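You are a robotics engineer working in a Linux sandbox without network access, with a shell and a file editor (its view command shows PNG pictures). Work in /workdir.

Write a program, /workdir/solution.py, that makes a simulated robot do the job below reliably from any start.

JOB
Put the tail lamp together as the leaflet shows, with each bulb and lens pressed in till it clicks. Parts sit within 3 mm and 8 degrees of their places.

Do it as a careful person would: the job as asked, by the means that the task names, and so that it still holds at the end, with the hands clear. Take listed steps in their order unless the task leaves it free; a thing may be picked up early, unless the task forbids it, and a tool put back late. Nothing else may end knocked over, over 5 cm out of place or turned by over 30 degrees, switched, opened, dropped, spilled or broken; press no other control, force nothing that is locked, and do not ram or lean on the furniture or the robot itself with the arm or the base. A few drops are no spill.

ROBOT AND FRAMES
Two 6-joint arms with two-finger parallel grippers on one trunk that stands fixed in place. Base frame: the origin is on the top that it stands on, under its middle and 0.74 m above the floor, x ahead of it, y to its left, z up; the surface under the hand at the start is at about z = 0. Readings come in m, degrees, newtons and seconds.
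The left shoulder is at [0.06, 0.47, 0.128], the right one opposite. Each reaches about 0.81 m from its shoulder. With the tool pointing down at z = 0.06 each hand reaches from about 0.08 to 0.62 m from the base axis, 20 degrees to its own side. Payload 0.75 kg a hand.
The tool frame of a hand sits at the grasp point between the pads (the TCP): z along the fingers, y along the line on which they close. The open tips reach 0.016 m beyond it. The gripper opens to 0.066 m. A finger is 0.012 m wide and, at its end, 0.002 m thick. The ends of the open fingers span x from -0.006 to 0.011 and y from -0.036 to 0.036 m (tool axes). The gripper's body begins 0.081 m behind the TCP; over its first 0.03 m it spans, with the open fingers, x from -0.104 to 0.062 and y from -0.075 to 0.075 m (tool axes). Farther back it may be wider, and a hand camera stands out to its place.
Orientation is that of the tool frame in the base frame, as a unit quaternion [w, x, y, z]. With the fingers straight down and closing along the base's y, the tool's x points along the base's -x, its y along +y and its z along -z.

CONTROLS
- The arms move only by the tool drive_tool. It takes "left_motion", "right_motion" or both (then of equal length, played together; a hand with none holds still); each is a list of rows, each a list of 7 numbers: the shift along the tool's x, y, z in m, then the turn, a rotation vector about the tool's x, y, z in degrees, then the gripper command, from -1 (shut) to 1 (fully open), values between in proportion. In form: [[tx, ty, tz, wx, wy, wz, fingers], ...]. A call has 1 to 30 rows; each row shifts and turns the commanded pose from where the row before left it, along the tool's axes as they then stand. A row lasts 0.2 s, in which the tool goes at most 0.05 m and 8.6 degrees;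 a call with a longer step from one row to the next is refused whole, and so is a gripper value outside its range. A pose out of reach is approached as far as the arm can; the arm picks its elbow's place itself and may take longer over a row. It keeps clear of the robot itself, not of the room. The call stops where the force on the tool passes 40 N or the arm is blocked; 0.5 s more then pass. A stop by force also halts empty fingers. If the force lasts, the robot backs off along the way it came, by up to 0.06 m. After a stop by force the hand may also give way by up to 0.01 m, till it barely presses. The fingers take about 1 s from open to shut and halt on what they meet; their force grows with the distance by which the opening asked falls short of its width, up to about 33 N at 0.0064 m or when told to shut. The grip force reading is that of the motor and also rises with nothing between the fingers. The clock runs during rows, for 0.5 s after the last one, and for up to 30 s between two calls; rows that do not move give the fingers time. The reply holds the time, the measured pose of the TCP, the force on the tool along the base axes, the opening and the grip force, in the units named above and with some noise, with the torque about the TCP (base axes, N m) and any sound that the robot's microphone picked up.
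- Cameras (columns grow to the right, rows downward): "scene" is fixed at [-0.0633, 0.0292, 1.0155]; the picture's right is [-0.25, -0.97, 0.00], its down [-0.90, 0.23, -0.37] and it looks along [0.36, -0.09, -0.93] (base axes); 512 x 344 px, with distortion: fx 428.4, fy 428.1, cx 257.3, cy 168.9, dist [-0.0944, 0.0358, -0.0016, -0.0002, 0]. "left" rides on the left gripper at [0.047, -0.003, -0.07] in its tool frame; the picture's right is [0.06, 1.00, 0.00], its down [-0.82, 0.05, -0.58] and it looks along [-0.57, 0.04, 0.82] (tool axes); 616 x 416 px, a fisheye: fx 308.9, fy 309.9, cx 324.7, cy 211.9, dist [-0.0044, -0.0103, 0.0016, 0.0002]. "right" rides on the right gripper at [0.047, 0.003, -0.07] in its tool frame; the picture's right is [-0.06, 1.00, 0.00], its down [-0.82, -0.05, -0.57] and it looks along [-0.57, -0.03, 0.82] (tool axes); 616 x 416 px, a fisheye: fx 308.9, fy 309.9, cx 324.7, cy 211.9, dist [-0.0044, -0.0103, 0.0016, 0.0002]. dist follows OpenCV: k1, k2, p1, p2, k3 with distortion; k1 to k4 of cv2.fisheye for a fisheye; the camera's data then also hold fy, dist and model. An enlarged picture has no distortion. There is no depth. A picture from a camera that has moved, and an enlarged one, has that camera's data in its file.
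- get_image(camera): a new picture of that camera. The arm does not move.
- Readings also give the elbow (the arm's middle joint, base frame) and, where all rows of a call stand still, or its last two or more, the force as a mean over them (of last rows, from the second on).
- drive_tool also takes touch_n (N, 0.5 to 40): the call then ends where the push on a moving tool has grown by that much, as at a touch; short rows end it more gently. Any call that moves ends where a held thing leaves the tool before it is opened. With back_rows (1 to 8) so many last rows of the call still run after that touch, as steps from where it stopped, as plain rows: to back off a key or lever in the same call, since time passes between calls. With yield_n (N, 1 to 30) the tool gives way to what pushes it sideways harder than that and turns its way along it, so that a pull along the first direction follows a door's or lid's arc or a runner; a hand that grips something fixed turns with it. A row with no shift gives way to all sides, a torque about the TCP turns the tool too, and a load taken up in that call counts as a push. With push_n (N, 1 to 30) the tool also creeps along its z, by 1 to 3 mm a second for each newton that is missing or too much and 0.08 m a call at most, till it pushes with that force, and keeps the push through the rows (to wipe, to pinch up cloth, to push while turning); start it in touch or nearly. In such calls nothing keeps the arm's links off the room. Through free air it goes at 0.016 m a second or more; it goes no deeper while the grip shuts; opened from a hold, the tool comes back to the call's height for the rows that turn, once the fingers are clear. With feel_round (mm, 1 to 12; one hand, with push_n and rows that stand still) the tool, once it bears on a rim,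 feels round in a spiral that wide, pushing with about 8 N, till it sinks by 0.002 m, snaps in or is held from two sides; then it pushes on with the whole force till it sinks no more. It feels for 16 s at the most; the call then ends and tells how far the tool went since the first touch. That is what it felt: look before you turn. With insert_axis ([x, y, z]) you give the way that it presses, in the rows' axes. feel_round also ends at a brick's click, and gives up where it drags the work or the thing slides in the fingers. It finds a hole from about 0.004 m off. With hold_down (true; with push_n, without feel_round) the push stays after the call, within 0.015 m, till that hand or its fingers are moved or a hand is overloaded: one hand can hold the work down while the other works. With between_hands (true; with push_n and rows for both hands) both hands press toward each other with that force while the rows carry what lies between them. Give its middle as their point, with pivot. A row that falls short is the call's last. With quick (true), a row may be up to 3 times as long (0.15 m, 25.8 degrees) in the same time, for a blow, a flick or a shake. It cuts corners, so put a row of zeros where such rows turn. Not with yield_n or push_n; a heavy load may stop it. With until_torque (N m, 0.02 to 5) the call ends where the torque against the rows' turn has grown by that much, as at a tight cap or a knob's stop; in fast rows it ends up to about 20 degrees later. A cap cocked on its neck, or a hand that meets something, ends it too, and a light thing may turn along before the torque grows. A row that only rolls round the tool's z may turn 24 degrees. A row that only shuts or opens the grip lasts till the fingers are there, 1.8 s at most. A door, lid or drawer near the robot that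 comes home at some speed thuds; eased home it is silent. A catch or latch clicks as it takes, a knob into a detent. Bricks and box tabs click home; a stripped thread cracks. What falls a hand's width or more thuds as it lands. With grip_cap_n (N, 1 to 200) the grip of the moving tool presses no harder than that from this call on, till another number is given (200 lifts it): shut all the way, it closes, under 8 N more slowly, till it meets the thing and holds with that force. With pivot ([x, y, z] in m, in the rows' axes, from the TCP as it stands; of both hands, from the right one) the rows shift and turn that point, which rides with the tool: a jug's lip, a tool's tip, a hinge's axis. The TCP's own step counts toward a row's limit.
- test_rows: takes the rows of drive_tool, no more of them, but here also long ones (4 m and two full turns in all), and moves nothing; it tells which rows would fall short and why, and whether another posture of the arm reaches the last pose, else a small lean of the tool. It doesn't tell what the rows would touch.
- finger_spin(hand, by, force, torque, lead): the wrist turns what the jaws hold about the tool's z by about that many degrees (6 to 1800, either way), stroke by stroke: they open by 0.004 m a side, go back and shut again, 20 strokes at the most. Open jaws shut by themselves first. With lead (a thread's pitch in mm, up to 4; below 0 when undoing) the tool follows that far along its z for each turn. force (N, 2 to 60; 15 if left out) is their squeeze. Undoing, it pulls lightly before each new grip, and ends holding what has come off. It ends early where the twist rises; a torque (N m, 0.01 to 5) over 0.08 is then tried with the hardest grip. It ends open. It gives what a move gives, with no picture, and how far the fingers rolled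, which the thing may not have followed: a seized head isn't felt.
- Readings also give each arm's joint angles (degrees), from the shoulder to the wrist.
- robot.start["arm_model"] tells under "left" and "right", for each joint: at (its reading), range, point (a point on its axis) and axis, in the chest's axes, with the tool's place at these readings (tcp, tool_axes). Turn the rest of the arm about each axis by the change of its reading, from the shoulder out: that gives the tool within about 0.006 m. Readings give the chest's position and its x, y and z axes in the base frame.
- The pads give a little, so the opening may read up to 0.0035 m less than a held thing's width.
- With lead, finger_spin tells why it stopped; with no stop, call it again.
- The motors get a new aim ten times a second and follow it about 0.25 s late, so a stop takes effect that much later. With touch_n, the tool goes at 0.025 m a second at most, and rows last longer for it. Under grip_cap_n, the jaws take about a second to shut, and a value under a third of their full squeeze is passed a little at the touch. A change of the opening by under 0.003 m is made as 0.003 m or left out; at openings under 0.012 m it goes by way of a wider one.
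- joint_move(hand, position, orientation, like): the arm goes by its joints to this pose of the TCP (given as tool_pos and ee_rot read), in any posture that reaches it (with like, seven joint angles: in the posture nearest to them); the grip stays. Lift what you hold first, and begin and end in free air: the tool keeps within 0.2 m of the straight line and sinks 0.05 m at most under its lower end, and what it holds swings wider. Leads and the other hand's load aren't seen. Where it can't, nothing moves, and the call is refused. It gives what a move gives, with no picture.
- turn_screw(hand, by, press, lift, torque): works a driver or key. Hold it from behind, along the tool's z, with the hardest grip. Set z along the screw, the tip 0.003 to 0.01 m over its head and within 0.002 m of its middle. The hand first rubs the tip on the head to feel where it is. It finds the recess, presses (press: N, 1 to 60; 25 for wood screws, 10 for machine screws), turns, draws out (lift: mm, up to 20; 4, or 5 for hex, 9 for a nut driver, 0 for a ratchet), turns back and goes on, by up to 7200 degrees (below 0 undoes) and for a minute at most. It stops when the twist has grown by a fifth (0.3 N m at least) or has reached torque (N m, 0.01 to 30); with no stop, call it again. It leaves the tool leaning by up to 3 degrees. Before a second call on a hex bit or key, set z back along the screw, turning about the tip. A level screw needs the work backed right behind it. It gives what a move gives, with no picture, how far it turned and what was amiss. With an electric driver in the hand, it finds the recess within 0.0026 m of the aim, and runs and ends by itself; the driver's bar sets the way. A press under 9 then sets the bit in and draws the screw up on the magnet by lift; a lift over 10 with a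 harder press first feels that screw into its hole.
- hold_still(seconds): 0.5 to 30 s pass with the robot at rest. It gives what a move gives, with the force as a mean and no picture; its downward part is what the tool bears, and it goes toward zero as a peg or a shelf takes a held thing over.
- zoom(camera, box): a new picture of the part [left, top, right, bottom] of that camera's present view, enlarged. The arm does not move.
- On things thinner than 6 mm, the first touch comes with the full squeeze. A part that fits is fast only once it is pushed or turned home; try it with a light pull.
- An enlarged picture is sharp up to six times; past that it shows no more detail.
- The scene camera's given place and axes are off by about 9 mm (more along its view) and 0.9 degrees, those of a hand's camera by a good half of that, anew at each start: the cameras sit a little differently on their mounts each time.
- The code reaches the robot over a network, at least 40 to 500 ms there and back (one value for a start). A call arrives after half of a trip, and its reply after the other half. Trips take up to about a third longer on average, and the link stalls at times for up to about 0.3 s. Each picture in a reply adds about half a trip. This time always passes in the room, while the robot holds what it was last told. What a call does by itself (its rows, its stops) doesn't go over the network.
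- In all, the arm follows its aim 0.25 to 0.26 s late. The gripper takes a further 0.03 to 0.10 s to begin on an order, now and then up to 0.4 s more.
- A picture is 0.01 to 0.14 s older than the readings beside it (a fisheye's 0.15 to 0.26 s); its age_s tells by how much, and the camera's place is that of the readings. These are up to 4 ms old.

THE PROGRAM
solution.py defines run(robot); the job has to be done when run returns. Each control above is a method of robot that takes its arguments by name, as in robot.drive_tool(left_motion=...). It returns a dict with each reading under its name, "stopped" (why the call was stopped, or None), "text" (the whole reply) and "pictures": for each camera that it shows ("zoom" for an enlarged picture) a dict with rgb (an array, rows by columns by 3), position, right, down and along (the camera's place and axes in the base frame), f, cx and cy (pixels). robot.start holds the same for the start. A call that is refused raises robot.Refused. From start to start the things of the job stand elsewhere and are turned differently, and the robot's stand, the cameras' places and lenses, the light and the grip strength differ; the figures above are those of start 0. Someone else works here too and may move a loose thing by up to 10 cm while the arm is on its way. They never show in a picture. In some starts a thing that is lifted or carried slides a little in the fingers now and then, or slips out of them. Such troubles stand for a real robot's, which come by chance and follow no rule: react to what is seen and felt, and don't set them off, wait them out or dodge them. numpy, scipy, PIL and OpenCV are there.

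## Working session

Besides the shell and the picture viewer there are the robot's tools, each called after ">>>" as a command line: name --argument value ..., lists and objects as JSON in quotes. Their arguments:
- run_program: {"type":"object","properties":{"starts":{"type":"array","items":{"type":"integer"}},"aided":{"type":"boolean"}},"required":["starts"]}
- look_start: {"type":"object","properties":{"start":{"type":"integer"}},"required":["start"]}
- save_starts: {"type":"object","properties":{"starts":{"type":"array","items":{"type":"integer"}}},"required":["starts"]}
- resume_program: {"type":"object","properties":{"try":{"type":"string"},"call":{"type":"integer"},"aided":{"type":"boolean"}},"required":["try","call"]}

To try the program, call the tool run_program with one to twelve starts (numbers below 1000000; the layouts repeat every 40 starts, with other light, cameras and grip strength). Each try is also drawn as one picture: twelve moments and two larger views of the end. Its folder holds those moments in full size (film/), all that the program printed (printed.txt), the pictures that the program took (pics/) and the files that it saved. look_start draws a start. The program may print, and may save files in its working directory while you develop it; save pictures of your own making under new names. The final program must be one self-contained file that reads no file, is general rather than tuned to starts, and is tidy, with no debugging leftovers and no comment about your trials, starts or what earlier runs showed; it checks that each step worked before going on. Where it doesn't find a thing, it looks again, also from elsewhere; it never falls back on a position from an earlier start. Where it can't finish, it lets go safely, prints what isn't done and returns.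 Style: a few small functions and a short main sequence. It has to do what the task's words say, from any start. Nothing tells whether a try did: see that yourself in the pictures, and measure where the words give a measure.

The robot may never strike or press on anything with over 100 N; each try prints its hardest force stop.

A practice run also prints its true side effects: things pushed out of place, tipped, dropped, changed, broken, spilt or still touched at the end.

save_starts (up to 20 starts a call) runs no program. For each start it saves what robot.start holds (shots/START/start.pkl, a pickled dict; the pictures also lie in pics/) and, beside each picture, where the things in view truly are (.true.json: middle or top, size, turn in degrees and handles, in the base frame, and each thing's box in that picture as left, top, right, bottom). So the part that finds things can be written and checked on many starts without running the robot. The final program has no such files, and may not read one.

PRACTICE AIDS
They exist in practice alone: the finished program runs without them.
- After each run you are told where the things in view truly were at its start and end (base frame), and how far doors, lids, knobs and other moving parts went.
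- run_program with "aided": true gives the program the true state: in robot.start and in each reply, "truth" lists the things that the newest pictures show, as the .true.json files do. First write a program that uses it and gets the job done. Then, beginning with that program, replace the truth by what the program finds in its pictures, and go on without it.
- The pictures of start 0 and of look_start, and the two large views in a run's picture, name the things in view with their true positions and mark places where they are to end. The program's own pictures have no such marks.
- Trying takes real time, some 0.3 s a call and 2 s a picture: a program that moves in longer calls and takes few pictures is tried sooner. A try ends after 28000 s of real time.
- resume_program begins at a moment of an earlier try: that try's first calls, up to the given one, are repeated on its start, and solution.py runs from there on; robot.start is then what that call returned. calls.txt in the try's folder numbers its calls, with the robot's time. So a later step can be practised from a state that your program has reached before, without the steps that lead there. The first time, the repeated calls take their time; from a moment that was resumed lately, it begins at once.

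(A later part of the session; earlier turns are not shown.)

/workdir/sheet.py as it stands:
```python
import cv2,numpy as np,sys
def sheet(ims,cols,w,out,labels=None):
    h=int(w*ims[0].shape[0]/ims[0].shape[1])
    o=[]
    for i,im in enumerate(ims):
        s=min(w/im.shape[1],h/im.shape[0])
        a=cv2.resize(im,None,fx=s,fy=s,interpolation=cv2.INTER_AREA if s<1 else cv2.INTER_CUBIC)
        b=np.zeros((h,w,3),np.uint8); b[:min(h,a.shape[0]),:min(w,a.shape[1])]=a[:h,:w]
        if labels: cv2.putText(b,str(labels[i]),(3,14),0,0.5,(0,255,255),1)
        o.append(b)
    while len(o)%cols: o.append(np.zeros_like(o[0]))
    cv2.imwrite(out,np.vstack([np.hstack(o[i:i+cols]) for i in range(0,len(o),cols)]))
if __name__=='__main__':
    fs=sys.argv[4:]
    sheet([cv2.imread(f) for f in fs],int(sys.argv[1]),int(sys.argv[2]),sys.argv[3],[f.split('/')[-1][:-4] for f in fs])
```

```bash
cd /workdir; ls; wc -l src/*; cat build.sh; cat src/a_geom.py src/b_vision.py
```

```text
ba.py
build.sh
cal2.pkl
dev.py
devlib.py
exp.py
hmodel.py
old
pics
runs
sheet.py
shots
solution.py
src
start0
t8.py
t9.py
v
vis.py
   59 src/a_geom.py
  200 src/b_vision.py
   70 src/c_shapes.py
  141 src/d_arm.py
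  150 src/e_bench.py
   28 src/z_log.py
  648 total
cd /workdir; cat src/[a-y]_*.py src/z_log.py ${1:-exp.py} > solution.py; python3 -c "import ast;ast.parse(open('solution.py').read())"
"""Puts the tail lamp together: reflector, stop bulb, amber bulbs, stop lens, indicator lenses.

Lengths are in mm, angles in degrees, and poses are 4 x 4 matrices in the base frame.
"""
from collections import namedtuple
from functools import cache
from itertools import product

import cv2
import numpy as np
from numpy.linalg import inv, norm
from scipy.optimize import least_squares
from scipy.spatial import ConvexHull
from scipy.spatial.transform import Rotation


# ---------------------------------------------------------------- geometry

def frame(rot=np.eye(3), pos=(0, 0, 0)):
    pose = np.eye(4)
    pose[:3, :3], pose[:3, 3] = rot, pos
    return pose


def shift(x=0, y=0, z=0):
    return frame(pos=(x, y, z))


def turn(axis, angle):
    i, j = {'x': (1, 2), 'y': (2, 0), 'z': (0, 1)}[axis]
    pose = np.eye(4)
    pose[i, i] = pose[j, j] = np.cos(np.radians(angle))
    pose[j, i] = np.sin(np.radians(angle))
    pose[i, j] = -pose[j, i]
    return pose


def twist(v):
    """The pose given by a shift and a rotation vector."""
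    return frame(Rotation.from_rotvec(v[3:], degrees=True).as_matrix(), v[:3])


def untwist(pose):
    return np.r_[pose[:3, 3], Rotation.from_matrix(pose[:3, :3]).as_rotvec(degrees=True)]


def apply(pose, points):
    return np.asarray(points) @ pose[:3, :3].T + pose[:3, 3]


def unit(v):
    return v / (norm(v, axis=-1, keepdims=True) + 1e-12)


def heading(v):
    return np.degrees(np.arctan2(v[1], v[0]))


DOWN = turn('y', 180)


# ---------------------------------------------------------------- matching shapes to pictures

# Brightness and warmth (red less blue) of the materials that always look the same.
LOOKS = {'table': (0, 0), 'wood': (0, 1), 'wall': (-1, -0.2), 'floor': (0.5, 0), 'finger': (-2, 0), 'paper': (2, 0),
         'amber': (0, 3), 'amber top': (0, 3), 'red': (0, 3), 'red top': (0, 3)}


class Shape:
    """A union of convex solids, each given as a material and its corners, with points along their edges."""

    def __init__(self, solids, spacing=3):
        self.materials = np.array([material for material, _ in solids])
        self.corners = np.vstack([corners for _, corners in solids]).astype(float)
        self.planes, ends, shares, first = [], [], [], 0
        for _, corners in solids:
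            hull = ConvexHull(corners)
            self.planes.append(np.unique(hull.equations.round(5), axis=0))
            for face, side in np.argwhere(hull.neighbors > np.arange(hull.nsimplex)[:, None]):
                if hull.equations[face, :3] @ hull.equations[hull.neighbors[face, side], :3] < 0.999:
                    a, b = np.delete(hull.simplices[face], side) + first
                    count = max(1, round(norm(self.corners[a] - self.corners[b]) / spacing))
                    ends += [(a, b)] * count
                    shares += list((np.arange(count) + 0.5) / count)
            first += len(corners)
        self.ends, self.shares = np.array(ends), np.array(shares)[:, None]
        start, end = self.corners[self.ends.T]
        self.points, self.tangents = start + (end - start) * self.shares, unit(end - start)
        self.middle = (self.corners.min(0) + self.corners.max(0)) / 2
        self.radius = norm(self.corners - self.middle, axis=1).max()


def cast(bodies, eye, rays):
    """The distance and the material that each ray meets first; bodies are pairs of a shape and a pose."""
    depth, material = np.full(len(rays), np.inf), np.full(len(rays), 'table', 'U12')
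    for shape, pose in bodies:
        origin, local = apply(inv(pose), eye), (rays @ pose[:3, :3]).T
        for planes, name in zip(shape.planes, shape.materials):
            slope = planes[:, :3] @ local + 1e-12
            reach = -(planes @ np.r_[origin, 1])[:, None] / slope
            near, far = np.where(slope < 0, reach, -np.inf).max(0), np.where(slope < 0, np.inf, reach).min(0)
            hit = (near < far) & (far > 0) & (near < depth)
            depth[hit], material[hit] = near[hit], name
    return depth, material


def given_pose(picture):
    u, _, vt = np.linalg.svd(np.array([picture['right'], picture['down'], picture['along']]).T)
    return frame(u @ vt, np.array(picture['position']) * 1000)


class View:
    """A picture and the pose of its camera."""

    def __init__(self, picture, pose):
        self.pose, self.rgb = pose, np.asarray(picture['rgb'], np.float32)
        self.focal = np.array([picture['f'], picture.get('fy', picture['f'])])
        self.centre = np.array([picture['cx'], picture['cy']]) - 0.5
        self.fisheye, self.dist = picture.get('model') == 'fisheye', picture.get('dist', np.zeros(5))
        self.size = np.array(self.rgb.shape[1::-1])

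    @property
    def eye(self):
        return self.pose[:3, 3]

    def project(self, points):
        local = apply(inv(self.pose), points)
        flat, depth = local[..., :2], local[..., 2:]
        if self.fisheye:
            angle = np.arctan2(norm(flat, axis=-1, keepdims=True), depth)
            flat = unit(flat) * angle * np.polyval([*self.dist[::-1], 1], angle ** 2)
        else:
            k1, k2, p1, p2, k3 = self.dist
            flat = flat / np.maximum(depth, 0.01)
            square = np.minimum((flat ** 2).sum(-1, keepdims=True), 2)
            flat = flat * (np.polyval([k3, k2, k1, 1], square) + 2 * flat @ [[p2], [p1]]) + square * [p2, p1]
        return flat * self.focal + self.centre

    def shows(self, points):
        pixels = self.project(points)
        return ((pixels > 3) & (pixels < self.size - 4)).all(-1) & (unit(points - self.eye) @ self.pose[:3, 2] > 0.5)

    def scale(self, point):
        """Pixels to the mm at a point."""
        return norm(self.project(point + self.pose[:3, 0]) - self.project(point))

    def tones(self, pixels, blur):
        """Brightness, warmth and a level to measure contrast by, at these pixels."""
        rgb = cv2.GaussianBlur(128 * (self.rgb / 128) ** 1.5, (0, 0), blur)
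        rgb = cv2.remap(rgb, pixels.astype(np.float32), None, cv2.INTER_CUBIC, borderMode=cv2.BORDER_REPLICATE)
        grey = rgb.mean(-1)
        return np.stack([grey, 2 * (rgb[..., 0] - rgb[..., 2])], -1), grey + 25


def outline(view, shape, pose, others=()):
    """The edge points that show between two materials: indices, sideways directions and the change of look."""
    points = apply(pose, shape.points)
    index = np.flatnonzero(view.shows(points))
    sight = points[index] - view.eye
    depth = norm(sight, axis=1)
    side = unit(np.cross(sight, shape.tangents[index] @ pose[:3, :3].T))
    (near_a, a), (near_b, b) = (cast([(shape, pose), *others], view.eye, unit(sight + side * s)) for s in (0.1, -0.1))
    keep = (a != b) & (np.minimum(near_a, near_b) > depth - 1.5)
    look_a, look_b = (np.array([LOOKS.get(m, (np.nan, np.nan)) for m in names[keep]]).reshape(-1, 2) for names in (a, b))
    return index[keep], side[keep], np.nan_to_num(unit(look_a - look_b))


Match = namedtuple('Match', 'index goal normal weight')


def match(view, shape, pose, others, reach):
    """Looks for the picture's edge within reach of each outline point; normals are scaled to give mm."""
    index, side, change = outline(view, shape, pose, others)
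    if not len(index):
        return Match(index, side[:, :2], side[:, :2], np.zeros(0))
    points, scale = apply(pose, shape.points[index]), view.scale(apply(pose, shape.middle))
    pixels = view.project(points)
    normal = unit(view.project(points + shape.tangents[index] @ pose[:3, :3].T * 0.1) - pixels)[:, ::-1] * (1, -1)
    normal *= np.sign(((view.project(points + side) - pixels) * normal).sum(1))[:, None]
    reach = max(2, reach * scale)
    blur = max(0.7, reach / 6)
    steps = np.arange(-14, 15) * reach / 12
    tones, level = view.tones(pixels[:, None] + normal[:, None] * steps[:, None], blur)
    slope = np.gradient(tones, steps, axis=1) / level.mean(1)[:, None, None] * np.hypot(blur, 1) * 2.5
    edge = np.where(change.any(1)[:, None], (slope * change[:, None]).sum(2), norm(slope, axis=2))
    before, here, after = edge[:, :-2], edge[:, 1:-1], edge[:, 2:]
    peaks = np.where((here >= before) & (here > after) & (here > 0.03), here, 0)
    best = np.arange(len(index)), (np.sqrt(peaks) * np.exp(-0.5 * (steps[1:-1] / reach) ** 2)).argmax(1)
    fine = 0.5 * (before - after)[best] / np.minimum((before - 2 * here + after)[best], -1e-9)
    offset = steps[1:-1][best[1]] + fine.clip(-1, 1) * reach / 12
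    return Match(index, pixels + normal * offset[:, None], normal / scale, np.minimum(peaks[best] / 0.15, 1))


def misfits(views, matches, shape, pose):
    return np.concatenate([((view.project(apply(pose, shape.points[m.index])) - m.goal) * m.normal).sum(1)
                           for view, m in zip(views, matches)])


Fit = namedtuple('Fit', 'pose quality')


def fit(views, shape, pose, slack, others=(), reaches=(4, 2.5, 1.5, 1, 0.7), axes=None):
    """Moves a shape till its outline lies on the pictures' edges; quality is the share of the outline that does.

    Slack is how far it may be expected to shift along and turn about the given axes.
    """
    axes = pose @ shift(*shape.middle) if axes is None else axes

    def moved(v):
        return axes @ twist(v * slack) @ inv(axes) @ pose

    v = np.zeros(6)
    for reach in reaches:
        matches = [match(view, shape, moved(v), others, reach) for view in views]
        weight = np.concatenate([m.weight * min(1, 60 / (1 + len(m.index))) for m in matches])
        if len(weight) < 12:
            return Fit(pose, 0)
        for _ in range(4):
            error = misfits(views, matches, shape, moved(v))
            slope = np.array([misfits(views, matches, shape, moved(v + e)) - error for e in np.eye(6) * 1e-5]) * 1e5
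            pull = slope * weight / (1 + (error / (0.4 * reach)) ** 2) ** 2 / (0.4 * reach) ** 2
            v -= np.linalg.solve(pull @ slope.T + np.eye(6), pull @ error + v)
    return Fit(moved(v), np.mean((abs(error) < 0.4 * reach) & (weight > 0)))


def search(view, shape, poses, span, cell):
    """Slides each of the poses over the table by up to span; gives the best places as Fits, the best first."""
    middle = apply(poses[0], shape.middle)
    inner, outer = round(span / cell), round(2 * shape.radius / cell)
    axis = np.arange(-inner - outer, inner + outer + 1) * cell
    ground = middle + np.stack(np.broadcast_arrays(axis[:, None], axis, 0), -1)
    tones, level = view.tones(view.project(ground), max(0.7, 0.8 * cell * view.scale(middle)))
    slope = np.stack(np.gradient(tones, axis=(0, 1)), -1) * (3 * view.shows(ground) / level)[..., None, None].astype('f')

    @cache
    def response(angle, *change):
        across, along = (slope @ turn('z', angle)[:2, k].astype('f') for k in (0, 1))
        edge = across @ np.float32(change) if any(change) else norm(across, axis=2)
        return np.clip((edge - 0.7 * norm(along, axis=2)) / 0.25, -0.4, 1)

    def flattened(points):
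        return (view.eye + (points - view.eye) * (middle[2] - view.eye[2]) / (points - view.eye)[:, 2:] - middle)[:, :2]

    scores = np.zeros((len(poses), 2 * inner + 1, 2 * inner + 1), 'f')
    for score, pose in zip(scores, poses):
        index, side, change = outline(view, shape, pose)
        points = apply(pose, shape.points[index])
        spots = flattened(points)
        normal = (flattened(points + shape.tangents[index] @ pose[:3, :3].T) - spots)[:, ::-1] * (1, -1)
        normal *= np.sign(((flattened(points + side) - spots) * normal).sum(1))[:, None]
        chosen = range(0, len(index), len(index) // 120 + 1)
        for k in chosen:
            i, j = np.clip(np.round(spots[k] / cell).astype(int) + outer, 0, 2 * outer)
            window = response(round(heading(normal[k]) / 15) * 15, *change[k].round(1))
            score += window[i:i + len(score), j:j + len(score)] / max(len(chosen), 20)
    top = scores.max(0)
    peaks = np.argwhere(top == cv2.dilate(top, np.ones((9, 9))))
    found = [Fit(shift(*(p - inner) * cell) @ poses[scores[:, p[0], p[1]].argmax()], top[p[0], p[1]]) for p in peaks]
    return sorted(found, key=lambda f: -f.quality)[:8]
```

```bash
cd /workdir; cat src/c_shapes.py src/d_arm.py
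```

```text
# ---------------------------------------------------------------- the things

def ring(half_x, half_y, z, cut=0, x=0, y=0):
    """The corners of a level rectangle, cut off by so much."""
    return [(x + i * a, y + j * b, z) for i in (-1, 1) for j in (-1, 1) for a, b in ((half_x - cut, half_y), (half_x, half_y - cut))]


def block(half_x, half_y, low, high, cut=0, x=0, y=0):
    return ring(half_x, half_y, low, cut, x, y) + ring(half_x, half_y, high, cut, x, y)


def housing_shape():
    def wall(half_x, half_y, x=0, y=0):
        return 'wall', block(half_x, half_y, 19, 26.4, x=x, y=y)

    solids = [('wood', block(49.9, 140, 0.8, 10)), ('wall', block(32, 119.1, 15.6, 19.3)), ('floor', block(26, 113.1, 19, 20.85))]
    for s in (-1, 1):
        section = (30.9, 19), (30.9, 32.4), (28, 32.4), (26, 26.4), (26, 19)
        solids.append(('wall', [(s * x, y, z) for x, z in section for y in (-118, 118)]))
        for section in (((118, 19), (118, 32.4), (115.1, 32.4), (113.1, 26.4), (113.1, 19)),
                        ((63.05, 19), (63.05, 26.4), (61.05, 32.4), (56.05, 32.4), (54.05, 26.4), (54.05, 19))):
            solids.append(('wall', [(x, s * y, z) for y, z in section for x in (-30, 30)]))
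    for half_x, half_y, y in ((5.5, 11, 0), (5.05, 8.5, SIDE_SOCKET), (5.05, 8.5, -SIDE_SOCKET)):
        solids += [('socket', block(half_x, half_y, 20.85, 31.3, y=y)), ('socket top', block(half_x, half_y, 31.3, 31.4, y=y))]
    return Shape(solids, 4)


def bulb_shape(glass, profile, base, thick, wide):
    """A bulb that stands on the tip of its wedge; the profile gives the glass's radius by height."""
    around = np.radians(np.arange(0, 360, 20))
    return Shape([(glass, [(r * np.cos(a), r * np.sin(a), z) for z, r in profile for a in around]),
                  (base, block(thick / 2, wide / 2, 0, profile[0][0] + 0.5))], 1.5)


def lens_shape(colour, half_y, height):
    return Shape([(colour, block(25.7, half_y - 3.3, 0, 9)),
                  (colour, block(29, half_y, 8, height - 2, 2.5) + ring(27.2, half_y - 1.8, height - 0.1, 2)),
                  (colour + ' top', block(27.2, half_y - 1.8, height - 0.1, height, 2))])


def fingers(gap):
    """Each finger tapers to its tip, and its inner face leans inward."""
    return [('finger', [(x, s * (gap / 2 + y), TIP) for x in (-2.9, 7.1) for y in (0, 1.7)]
             + [(x, s * (gap / 2 + y), -62) for x in (-31.2, 22.3) for y in (8, 37)]) for s in (-1, 1)]


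@cache
def hand_shape(gap):
    body = block(42, 75, -111, -81, x=8), block(35, 26, -135, -88, x=-69), block(18, 20, -111, -84, x=46), block(35, 35, -225, -111)
    return Shape(fingers(gap) + [('arm', corners) for corners in body], 10)


SIDE_SOCKET, TIP, WIDEST = 88.05, 16, 66
HOUSING = housing_shape()
RACK = Shape([('wood', block(28, 78, 0, 7))] + [('rack', block(10, 13, 7, 19, y=y)) for y in (-42, 0, 42)], 4)
LEAFLET = Shape([('paper', ring(96, 210, 0) + ring(1, 210, 265, x=38))], 10)
REFLECTOR = Shape([('chrome', ring(11, 17, 0) + block(21.5, 48, 23, 25.9, 4)), ('rim', block(21.5, 48, 25.9, 26, 4)),
                   ('bowl', block(19.5, 46, 26, 26.05, 3))])
STOP_BULB = bulb_shape('glass', ((12, 8.5), (25, 13), (34, 13), (41, 9.5), (45, 4.5), (46, 1)), 'wedge', 3.5, 16)
AMBER_BULB = bulb_shape('amber', ((12, 4.5), (19, 7), (24, 7.5), (31, 7.5), (35.5, 5.5), (38, 1.5)), 'amber', 2.5, 9)
STOP_LENS, INDICATOR_LENS = lens_shape('red', 57, 46), lens_shape('amber', 28, 39)

FOREARM = Shape([('arm', block(30, 45, -25, 300))], 25)
SHOULDER_TOP = Shape([('arm', block(50, 60, 250, 310, x=30))], 60)
ROOM = Shape([('table', block(900, 900, -200, 0)), ('room', block(900, 200, 0, 900, y=-812)), ('room', block(200, 900, 0, 900, x=900)),
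              ('arm', block(30, 30, 0, 900, 17)), ('arm', block(50, 50, 0, 60, 29))]
             + [('arm', corners) for y in (-470, 470) for corners in (block(106, 106, 0, 25, 62, 60, y), block(80, 80, 0, 165, 47, 60, y))], 900)
CLUTTER = Shape([('table', block(900, 900, 0, 48))], 900)


# ---------------------------------------------------------------- the arms

LOW, HIGH = np.array([(-40, -70, 20, -165, 15, -171), (76, 67, 165, 165, 122, 171)])    # joint range in use
FRICTION = np.array([0.28, 0.4, 0.41, 0.15, 0.1, 0.28])      # how far a moving joint trails its aim
SAG = np.array([0, 1.64, 2.3, 0, 0, 0]) / 1000               # how far a joint hangs, by its lever
PARK = np.array([5, -15, 90, 0, 90, 0])


class Trouble(Exception):
    """A step did not go as meant."""


def zoom(robot, name, view, point, radius):
    """An enlarged picture of what lies within radius of a point, as far as the camera shows it."""
    half = np.clip(radius * view.scale(point), 35, view.size.min() / 2)
    middle = np.clip(view.project(point), half, view.size - half)
    return robot.zoom(camera=name, box=np.r_[middle - half, middle + half].round().astype(int).tolist())['pictures']['zoom']


class Arm:
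    """One arm. Its true joint angles q are the read ones plus zero; mount is the camera's pose on the tool."""

    def __init__(self, robot, name):
        self.robot, self.name, self.side = robot, name, 1 if name == 'left' else -1
        self.zero, self.aim, self.adrift, self.opening, self.load = np.zeros(6), None, True, WIDEST, None
        self.note(robot.start)
        self.mount = self.given_mount = inv(self.tool) @ given_pose(robot.start['pictures'][name])

    @property
    def q(self):
        return self.read + self.zero

    @property
    def tool(self):
        return self.fk(self.q)

    def links(self, q):
        upper = shift(60, 470 * self.side, 128) @ turn('z', -self.side * q[0]) @ turn('y', q[1])
        fore = upper @ shift(60, 0, 300) @ turn('y', q[2])
        wrist = fore @ shift(z=300) @ turn('z', -self.side * q[3]) @ turn('y', q[4])
        return upper, fore, wrist, wrist @ turn('z', -self.side * q[5]) @ shift(z=199.7)

    def fk(self, q):
        return self.links(q)[3]

    def ik(self, tool):
        x, y, z = apply(tool, (0, 0, -199.7)) - (60, 470 * self.side, 128)
        upper = np.hypot(60, 300)
        bend = np.arccos(np.clip((x * x + y * y + z * z - upper ** 2 - 300 ** 2) / (600 * upper), -1, 1))
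        pitch = np.arctan2(np.hypot(x, y), z) - np.arctan2(300 * np.sin(bend), upper + 300 * np.cos(bend))
        swing, (pitch, bend, crank) = heading((x, y)), np.degrees([pitch, bend, np.arctan2(60, 300)])
        rest = turn('y', -pitch - bend) @ turn('z', -swing) @ tool
        roll, tip, spin = heading(rest[:, 2]), heading((rest[2, 2], norm(rest[:2, 2]))), heading(rest[2, :2] * (-1, 1))
        return np.array([-self.side * swing, pitch - crank, bend + crank, -self.side * roll, tip, -self.side * spin])

    def reaches(self, q):
        return ((LOW < q - self.zero) & (q - self.zero < HIGH)).all()

    def levers(self, q):
        """Each joint's torque (N mm) for a force of 1 N that the tool exerts downward."""
        upper, fore, wrist, tool = self.links(q)
        axes = [(0, 0, 1), upper[:3, 1], fore[:3, 1], -self.side * fore[:3, 2], wrist[:3, 1], -self.side * tool[:3, 2]]
        return -np.cross(axes, [(tool - link)[:3, 3] for link in (upper, upper, fore, wrist, wrist, wrist)])[:, 2]

    def bodies(self, q, gap=None):
        upper, fore, _, tool = self.links(q)
        return [(hand_shape(round(self.gap if gap is None else gap)), tool), (FOREARM, fore), (SHOULDER_TOP, upper)]

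    def note(self, reply):
        w, *xyz = reply[self.name + '_ee_rot']
        self.read = self.ik(frame(Rotation.from_quat([*xyz, w]).as_matrix(), np.array(reply[self.name + '_tool_pos']) * 1000))
        self.gap, self.reply = reply[self.name + '_finger_gap'] * 1000, reply

    def look(self, point, radius):
        whole = View(self.robot.start['pictures'][self.name], self.tool @ self.mount)
        picture = zoom(self.robot, self.name, whole, point, radius)
        self.read = self.ik(given_pose(picture) @ inv(self.given_mount))
        return View(picture, self.tool @ self.mount)

    def anchor(self):
        """Commands the present pose outright, so that the aim, from which all rows count, is known."""
        self.aim = self.read - SAG * self.levers(self.read)
        pose = self.fk(self.aim)
        *xyz, w = Rotation.from_matrix(pose[:3, :3]).as_quat().tolist()
        self.note(self.robot.joint_move(hand=self.name, position=(pose[:3, 3] / 1000).tolist(), orientation=[w, *xyz],
                                        like=np.insert(self.aim, 2, 0).tolist()))
        self.adrift = False

    def steps(self, start, end):
        """The rows, in mm, that turn all joints evenly from start to end."""
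        count = 1
        while True:
            poses = [self.fk(q) for q in np.linspace(start, end, count + 1)]
            steps = np.array([untwist(inv(a) @ b) for a, b in zip(poses, poses[1:])])
            excess = max(norm(steps[:, :3], axis=1).max() / 45, norm(steps[:, 3:], axis=1).max() / 8.4)
            if excess <= 1:
                return list(steps)
            count = int(count * excess) + 1

    def send(self, aims, **options):
        """Leads the arm's aim through these read joint angles; gives all that the robot told."""
        steps = [step for pair in zip([self.aim, *aims], aims) for step in self.steps(*pair)]
        rows = [[*(step[:3] / 1000).tolist(), *step[3:].tolist(), 2 * self.opening / WIDEST - 1] for step in steps]
        self.aim, told = aims[-1], ''
        for first in range(0, len(rows), 30):
            self.note(self.robot.drive_tool(**{self.name + '_motion': rows[first:first + 30]}, **options))
            told += self.reply['text']
            if self.reply['stopped'] or 'out of reach' in told:
                self.aim, self.adrift = self.read, True
                raise Trouble(self.reply['stopped'] or 'a pose was out of reach')
        return told

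    def follow(self, path):
        """Moves through these joint angles, making up for sag and friction, and comes to rest."""
        aims, last, drag = [], self.q, np.zeros(6)
        for q in path:
            drag, last = np.clip(drag + (q - last) / 0.1, -1, 1), q
            aims.append(q - self.zero - SAG * self.levers(q) + FRICTION * drag)
        return self.send(aims + [aims[-1], aims[-1] - FRICTION * drag])

    def line(self, start, end, step=10):
        """Joint angles along the straight way between two tool poses."""
        way = untwist(inv(start) @ end)
        count = int(max(norm(way[:3]), 3 * norm(way[3:])) / step) + 1
        return [self.ik(start @ twist(way * k / count)) for k in range(1, count + 1)]

    def glide(self, tool, step=10):
        return self.follow(self.line(self.tool, tool, step))

    def settle(self, tool, tolerance=0.8):
        """Goes straight to a pose, and corrects what is left till the fingertips are within tolerance."""
        for _ in range(4):
            self.glide(tool)
            if norm(apply(self.tool, (0, 0, TIP)) - apply(tool, (0, 0, TIP))) < tolerance:
                break

    def grip(self, opening, **options):
        self.opening = min(opening, WIDEST)
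        return self.send([self.aim], **options)
```

```bash
cd /workdir; cat src/e_bench.py src/z_log.py exp.py dev.py
```

```text
# ---------------------------------------------------------------- the bench: what is where, and ways round it

def clearance(bodies, obstacles):
    """How near, up to 30 mm, the bodies come to the obstacles."""
    points, least = np.vstack([apply(pose, np.vstack([shape.corners, shape.points])) for shape, pose in bodies]), 30
    for shape, pose in obstacles:
        near = apply(inv(pose), points[norm(points - apply(pose, shape.middle), axis=1) < shape.radius + least])
        for planes in shape.planes if len(near) else ():
            least = (planes[:, :3] @ near.T + planes[:, 3:]).max(0).min(initial=least)
    return least


class Bench:
    def __init__(self, robot):
        self.robot, self.arms = robot, [Arm(robot, 'left'), Arm(robot, 'right')]
        self.scene = View(robot.start['pictures']['scene'], given_pose(robot.start['pictures']['scene']))
        self.things = {}                                     # name: (shape, pose)
        self.random = np.random.default_rng(0)

    def other(self, arm):
        return self.arms[arm is self.arms[0]]

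    def bodies(self, but=()):
        """All things and arms, but for those named."""
        return ([body for name, body in self.things.items() if name not in but]
                + [body for arm in self.arms if arm.name not in but for body in arm.bodies(arm.q)])

    def room_for(self, arm, path, gap=None, but=(), load=None):
        """The least clearance of an arm, and of a load that it holds, along a path; -1 if that is out of reach."""
        if not all(arm.reaches(q) for q in path):
            return -1
        bodies = [body for q in path for body in arm.bodies(q, gap)]
        bodies += [(load[0], arm.fk(q) @ load[1]) for q in path if load]
        return clearance(bodies, [(ROOM, np.eye(4)), *self.bodies([arm.name, *but])])

    def travel(self, arm, goal):
        """Takes the arm through free air to these joint angles, by way of another posture if need be."""
        if arm.adrift:
            arm.anchor()

        def room(path):
            poses = [arm.fk(q) for q in path]
            low = min(apply(tool, (0, 0, TIP))[2] for tool in poses) - min(60, arm.tool[2, 3] - 22, arm.fk(goal)[2, 3] - 22)
            return self.room_for(arm, path, load=arm.load) if low > 0 else -1

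        def leg(start, end):
            return list(np.linspace(start, end, int(abs(end - start)[:5].sum() / 3 + abs(end - start)[5] / 8) + 2)[1:])

        margin = min(12, room([goal]) - 2, max(2, self.room_for(arm, [arm.q], load=arm.load) - 2))
        for attempt in range(250):
            spread = min(1, attempt / 60) * np.array([25, 20, 25, 30, 30, 80])
            via = arm.q + (goal - arm.q) * self.random.uniform(0, 1, 6) + self.random.normal(0, spread) - spread * [0, 0.4, 0.4, 0, 0, 0]
            stops = [via, via, goal] if attempt else [goal]
            if room(stops[:1]) > margin and room(leg(arm.q, stops[0])) > margin and room(leg(stops[0], goal)) > margin:
                return arm.follow(stops)
        raise Trouble('found no free way')

    def park(self, arm):
        if abs(arm.q - PARK).max() > 5:
            self.travel(arm, PARK)

    def vantage(self, arm, point, distance, cost):
        """Moves the arm's camera to a free view of a point: the one whose line of sight and posture cost least."""
        sight = unit(apply(arm.mount, (0, -27, 100)) - arm.mount[:3, 3])
        choices = []
        for yaw, lean, side in product(range(0, 360, 15), range(-60, 61, 10), (-20, 0, 20)):
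            tool = turn('z', yaw) @ turn('x', side) @ turn('y', lean) @ DOWN
            way = tool[:3, :3] @ sight
            q = arm.ik(shift(*point - apply(tool, arm.mount[:3, 3] + sight * distance)) @ tool)
            if arm.reaches(q) and way[2] < -0.3:
                choices.append((cost(way, q) + abs(side) / 4 + abs(q - arm.q).max() / 20, q, way))
        for _, q, way in sorted(choices, key=lambda choice: choice[0])[:300]:
            hidden = cast([(ROOM, np.eye(4)), *self.bodies([arm.name])], point - way * distance, way[None])[0] < distance - 45
            if not hidden and arm.fk(q)[2, 3] > 80 and self.room_for(arm, [q]) > 16:
                return self.travel(arm, q)
        raise Trouble('found no free view')


def angle(a, b):
    return np.degrees(np.arccos(np.clip(unit(np.array(a)) @ unit(np.array(b)), -1, 1)))


# ---------------------------------------------------------------- calibration

LEVEL = np.array([10, 10, 1.5, 0.4, 0.4, 6])                 # the slack of a thing that stands on the table
LOOSE = np.array([15, 15, 15, 3, 3, 5])                      # the same, seen by a camera whose pose is in doubt


def turned(pose, yaws):
    return [shift(*pose[:3, 3]) @ turn('z', yaw) @ frame(pose[:3, :3]) for yaw in yaws]


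def best_fit(views, shape, guesses, slack, others=(), reaches=(4, 2.5, 1.5, 1, 0.7)):
    return max((fit(views, shape, guess, slack, others, reaches) for guess in guesses), key=lambda f: f.quality)


def scene_view(bench, point, radius):
    return View(zoom(bench.robot, 'scene', bench.scene, np.array(point), radius), bench.scene.pose)


def find_fixture(view, shape, guess, span, yaws, slack, cell=2):
    guesses = search(view, shape, turned(guess, yaws), span, cell)[:3]
    return best_fit([view], shape, [g.pose for g in guesses], slack, reaches=np.array([2.5, 1.6, 1, 0.7, 0.6]) * cell)


def calibrate_mount(arm):
    """Finds where the camera really sits by looking at the open fingers."""
    view, shape = arm.look(apply(arm.tool, (0, 0, 10)), 46), Shape(fingers(WIDEST), 1.5)
    view.pose = camera = arm.given_mount
    found = max((fit([view], shape, camera @ shift(x, 0, z) @ inv(camera), np.array([3, 3, 8, 0.3, 0.3, 0.3]),
                     reaches=(8, 4, 2, 1, 0.5), axes=camera) for x in (-3, 3) for z in (-12, 0, 12)), key=lambda f: f.quality)
    arm.mount = inv(found.pose) @ camera
    return found.quality


def calibrate_joints(bench, sightings, mounts):
    """Finds the joints' zeros and the housing's pose that agree best with how the hands' cameras saw the housing."""
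    def errors(x):
        housing = shift(*x[24:26]) @ turn('z', x[26])
        misses = [untwist(inv(housing) @ arm.fk(read + x[k:k + 6]) @ twist(x[k + 6:k + 12]) @ mounts[k // 12] @ seen)
                  / (0.5, 0.5, 0.5, 0.2, 0.2, 0.2) for arm, read, seen in sightings for k in [12 * bench.arms.index(arm)]]
        return np.r_[np.ravel(misses), x[:24] / np.tile([2] * 6 + [0.4] * 6, 2)]

    housing = bench.things['housing'][1]
    x = least_squares(errors, np.r_[np.zeros(24), housing[:2, 3], heading(housing[:, 0])], loss='soft_l1').x
    for arm, mount, own in zip(bench.arms, mounts, x[:24].reshape(2, 12)):
        arm.zero, arm.mount = own[:6], twist(own[6:]) @ mount
    bench.things['housing'] = HOUSING, shift(*x[24:26]) @ turn('z', x[26])
    return x, errors(x)


def calibrate(bench):
    """Each hand looks at the housing from several sides."""
    sightings, mounts = [], [arm.mount for arm in bench.arms]
    for arm in bench.arms:
        for yaw, lean, y, distance in ((0, 0, 40, 260), (-90, -25, 40, 200), (90, -30, 20, 220), (180, 25, 60, 190), (-90, 40, -30, 190)):
            housing = bench.things['housing'][1]
            point = apply(housing, (0, y * arm.side, 25))
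            wanted = turn('z', yaw * arm.side) @ turn('y', lean) @ DOWN
            bench.vantage(arm, point, distance, lambda way, q: norm(untwist(inv(wanted) @ arm.fk(q))[3:]))
            view = arm.look(point, 130)
            found = find_fixture(view, HOUSING, housing, 50, range(-9, 10, 3), LOOSE, 1.5)
            log('housing', arm.name, round(found.quality, 2), untwist(inv(housing) @ found.pose), view=view, pose=found.pose)
            if found.quality > 0.55:
                sightings.append((arm, arm.read, inv(view.pose) @ found.pose))
                x, e = calibrate_joints(bench, sightings, mounts)
        bench.park(arm)
    log('calibrated', x, np.sqrt((e[:-24].reshape(-1, 6) ** 2).mean(0)), data=[(a.name, r, s) for a, r, s in sightings], mounts=mounts)


import pickle
np.set_printoptions(precision=1,suppress=True,linewidth=200)
LOG=[];CLOCK=[None];TEXT=open('log.txt','w')
def log(*a,view=None,views=None,show=False,**k):
    t=CLOCK[0].time if CLOCK[0] else 0
    line=f'{CLOCK[0].calls if CLOCK[0] else 0} {t:.0f}s '+' '.join(str(round(x,2)) if isinstance(x,float) else str(x) for x in a)
    TEXT.write(line+'\n'); TEXT.flush()
    if show: print(line)
    LOG.append(dict(tag=a,line=line,views=[(v.call,v.pose.copy()) for v in (views or ([view] if view else []))],**k))
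    pickle.dump(LOG,open('log.pkl','wb'))
class Spy:
    def __init__(s,robot): s.r=robot; s.start=robot.start; s.Refused=robot.Refused; s.calls=0; s.time=0; s.truth={}; CLOCK[0]=s; s.see(robot.start)
    def see(s,r):
        s.time=r.get('time_s',s.time)
        if r.get('truth'): s.truth=r['truth']
    def __getattr__(s,n):
        def f(**k):
            r=getattr(s.r,n)(**k); s.calls+=1; s.see(r)
            for p in r.get('pictures',{}).values(): p['call']=s.calls
            x=[l for l in r['text'].split('\n') if not l.startswith(('left_','right_','chest','time_s','right joints','left joints'))]
            if x and n not in('zoom','get_image','test_rows'): log('told',n,x)
            return r
        return f
_init=View.__init__
def _vinit(self,picture,pose): _init(self,picture,pose); self.call=picture.get('call',0)
View.__init__=_vinit


def run(robot):
    robot=Spy(robot); bench=Bench(robot); truth=robot.start.get('truth'); log('truth',data=truth)
    for arm in bench.arms:
        arm.anchor()
        arm.follow([np.r_[arm.q[0],PARK[1:5],arm.q[5]],PARK])
        log('mount',arm.name,calibrate_mount(arm),untwist(inv(arm.given_mount)@arm.mount))
    for x,y in product((100,400),(-340,0,340)): log('tile',x,y,view=scene_view(bench,(x,y,0),230))
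    v=scene_view(bench,(280,0,0),300); f=find_fixture(v,HOUSING,shift(280,0),150,range(-21,22,3),LOOSE); log('scene housing',f.quality,untwist(f.pose),view=v,pose=f.pose,show=True)
    bench.things['housing']=HOUSING,f.pose; H0=f.pose
    v=scene_view(bench,(500,0,100),400); f=find_fixture(v,LEAFLET,shift(520,0),170,range(-21,22,3),LEVEL,4); log('scene leaflet',f.quality,untwist(f.pose),view=v,pose=f.pose,show=True)
    things=truth if isinstance(truth,list) else truth['things']
    for t in things:
        if t['name']=='leaflet': bench.things['leaflet']=LEAFLET,shift(t['centre'][0]*1000,t['centre'][1]*1000)@turn('z',t['yaw']+90)
    calibrate(bench)
    log('H',untwist(bench.things['housing'][1]),show=True)
    for arm in bench.arms:
        for t in things:
            p=np.array(t['centre'])*1000
            if t['name']=='leaflet' or (p[1]>0)!=(arm.side>0): continue
            try:
                bench.vantage(arm,p,210,lambda way,q:angle(way,(0,0,-1))); a=arm.look(p,90); w=unit(p-a.eye); ta=robot.truth
                bench.vantage(arm,p,160,lambda way,q:abs(angle(way,w)-35)); b=arm.look(p,40+t['size'][0]*500)
                log('part',t['name'],views=[a,b],truth=t,now=[ta,robot.truth],hand=arm.name,mount=arm.mount)
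            except Trouble as e: log('trouble',t['name'],e,show=True)
        bench.park(arm)
import glob,json,pickle,os,sys,time
import numpy as np,cv2
from sheet import sheet
def load(*parts):
    ns={}
    for p in parts:
        f=glob.glob(f'/workdir/src/{p}*.py')[0]; exec(compile(open(f).read(),f,'exec'),ns)
    return ns
globals().update(NS:=load(*os.environ.get('PARTS','a b').split()))
np.set_printoptions(precision=2,suppress=True,linewidth=170)
def pic(path):
    p=json.load(open(path[:-4]+'.json')); p['rgb']=cv2.imread(path)[...,2::-1].copy(); return p
def draw(view,shape,pose,others=(),img=None,scale=1,col=(0,255,0),gamma=.75):
    if img is None: img=cv2.resize((255*(view.rgb[...,::-1]/255)**gamma).astype(np.uint8),None,fx=scale,fy=scale,interpolation=cv2.INTER_CUBIC)
    i,s,c=outline(view,shape,pose,others)
    for p,k in zip(view.project(apply(pose,shape.points[i])),c): cv2.circle(img,tuple((((p+.5)*scale-.5)*8).round().astype(int)),8,col if k.any() else (255,0,255),-1,cv2.LINE_AA,3)
    return img
def bundle(fn,P,free,groups,rounds,spacing=3,prior=3.):
    """groups: dicts(views=[..], args=[..] per view, pose, prior, slack, others); one pose for each group"""
    for reach in rounds:
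        cacheS={}
        def S(arg):
            if arg not in cacheS:
                M=Shape(fn(P,*arg),spacing); V=lambda p:np.vstack([c for _,c in fn(p,*arg)]).astype(float)
                smp=lambda c:c[M.ends[:,0]]*(1-M.shares)+c[M.ends[:,1]]*M.shares
                cacheS[arg]=M,[(smp(V({**P,k:P[k]+.01}))-M.points)/.01 for k in free]
            return cacheS[arg]
        A=np.eye(len(free))/prior**2;b=np.zeros(len(free));qs=[];rs=[];back=[]
        for g in groups:
            args=g.get('args',[()]*len(g['views'])); sl=np.array(g['slack'],float); g.setdefault('v',np.zeros(6)); v=g['v']
            ax=g.get('axes',g['prior']); mv=lambda v:ax@twist(v*sl)@inv(ax)@g['prior']
            oth=g.get('others',[()]*len(args))
            ms=[match(w,S(a)[0],mv(v),o,reach) for w,a,o in zip(g['views'],args,oth)]
            res=lambda T,k=None:np.concatenate([((w.project(apply(T,S(a)[0].points[m.index]+(0 if k is None else S(a)[1][k][m.index]*.01)))-m.goal)*m.normal).sum(1) for w,a,m in zip(g['views'],args,ms)])
            wt=np.concatenate([m.weight*min(1,60/(1+len(m.index))) for m in ms])
            for _ in range(3):
                r=res(mv(v)); J=np.array([res(mv(v+e))-r for e in np.eye(6)*1e-5]).T*1e5; k=wt/(1+(r/(.4*reach))**2)**2/(.4*reach)**2
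                H=J.T@(J*k[:,None])+np.eye(6); v-=np.linalg.solve(H,J.T@(k*r)+v)
            r=res(mv(v)); g['pose']=mv(v); g['q']=np.mean((abs(r)<.4*reach)&(wt>0)); qs.append(g['q']); rs.append(np.median(abs(r[wt>0])))
            if not free: continue
            K=np.array([res(mv(v),i)-r for i in range(len(free))]).T/.01; Hk=J.T@(K*k[:,None])
            A+=K.T@(K*k[:,None])-Hk.T@np.linalg.solve(H,Hk); b+=K.T@(k*r)-Hk.T@np.linalg.solve(H,J.T@(k*r)+v); back.append((v,np.linalg.solve(H,Hk)))
        dx=-np.linalg.solve(A,b) if free else []
        for v,B in back: v-=B@dx
        for k,x in zip(free,dx): P[k]=round(float(P[k]+x),3)
    print(reach,'q',round(np.mean(qs),3),'res',round(np.median(rs),3),' '.join(f'{k}={P[k]:.2f}({s:.2f})' for k,s in zip(free,np.sqrt(np.diag(np.linalg.inv(A))))),flush=True)
    return P
```

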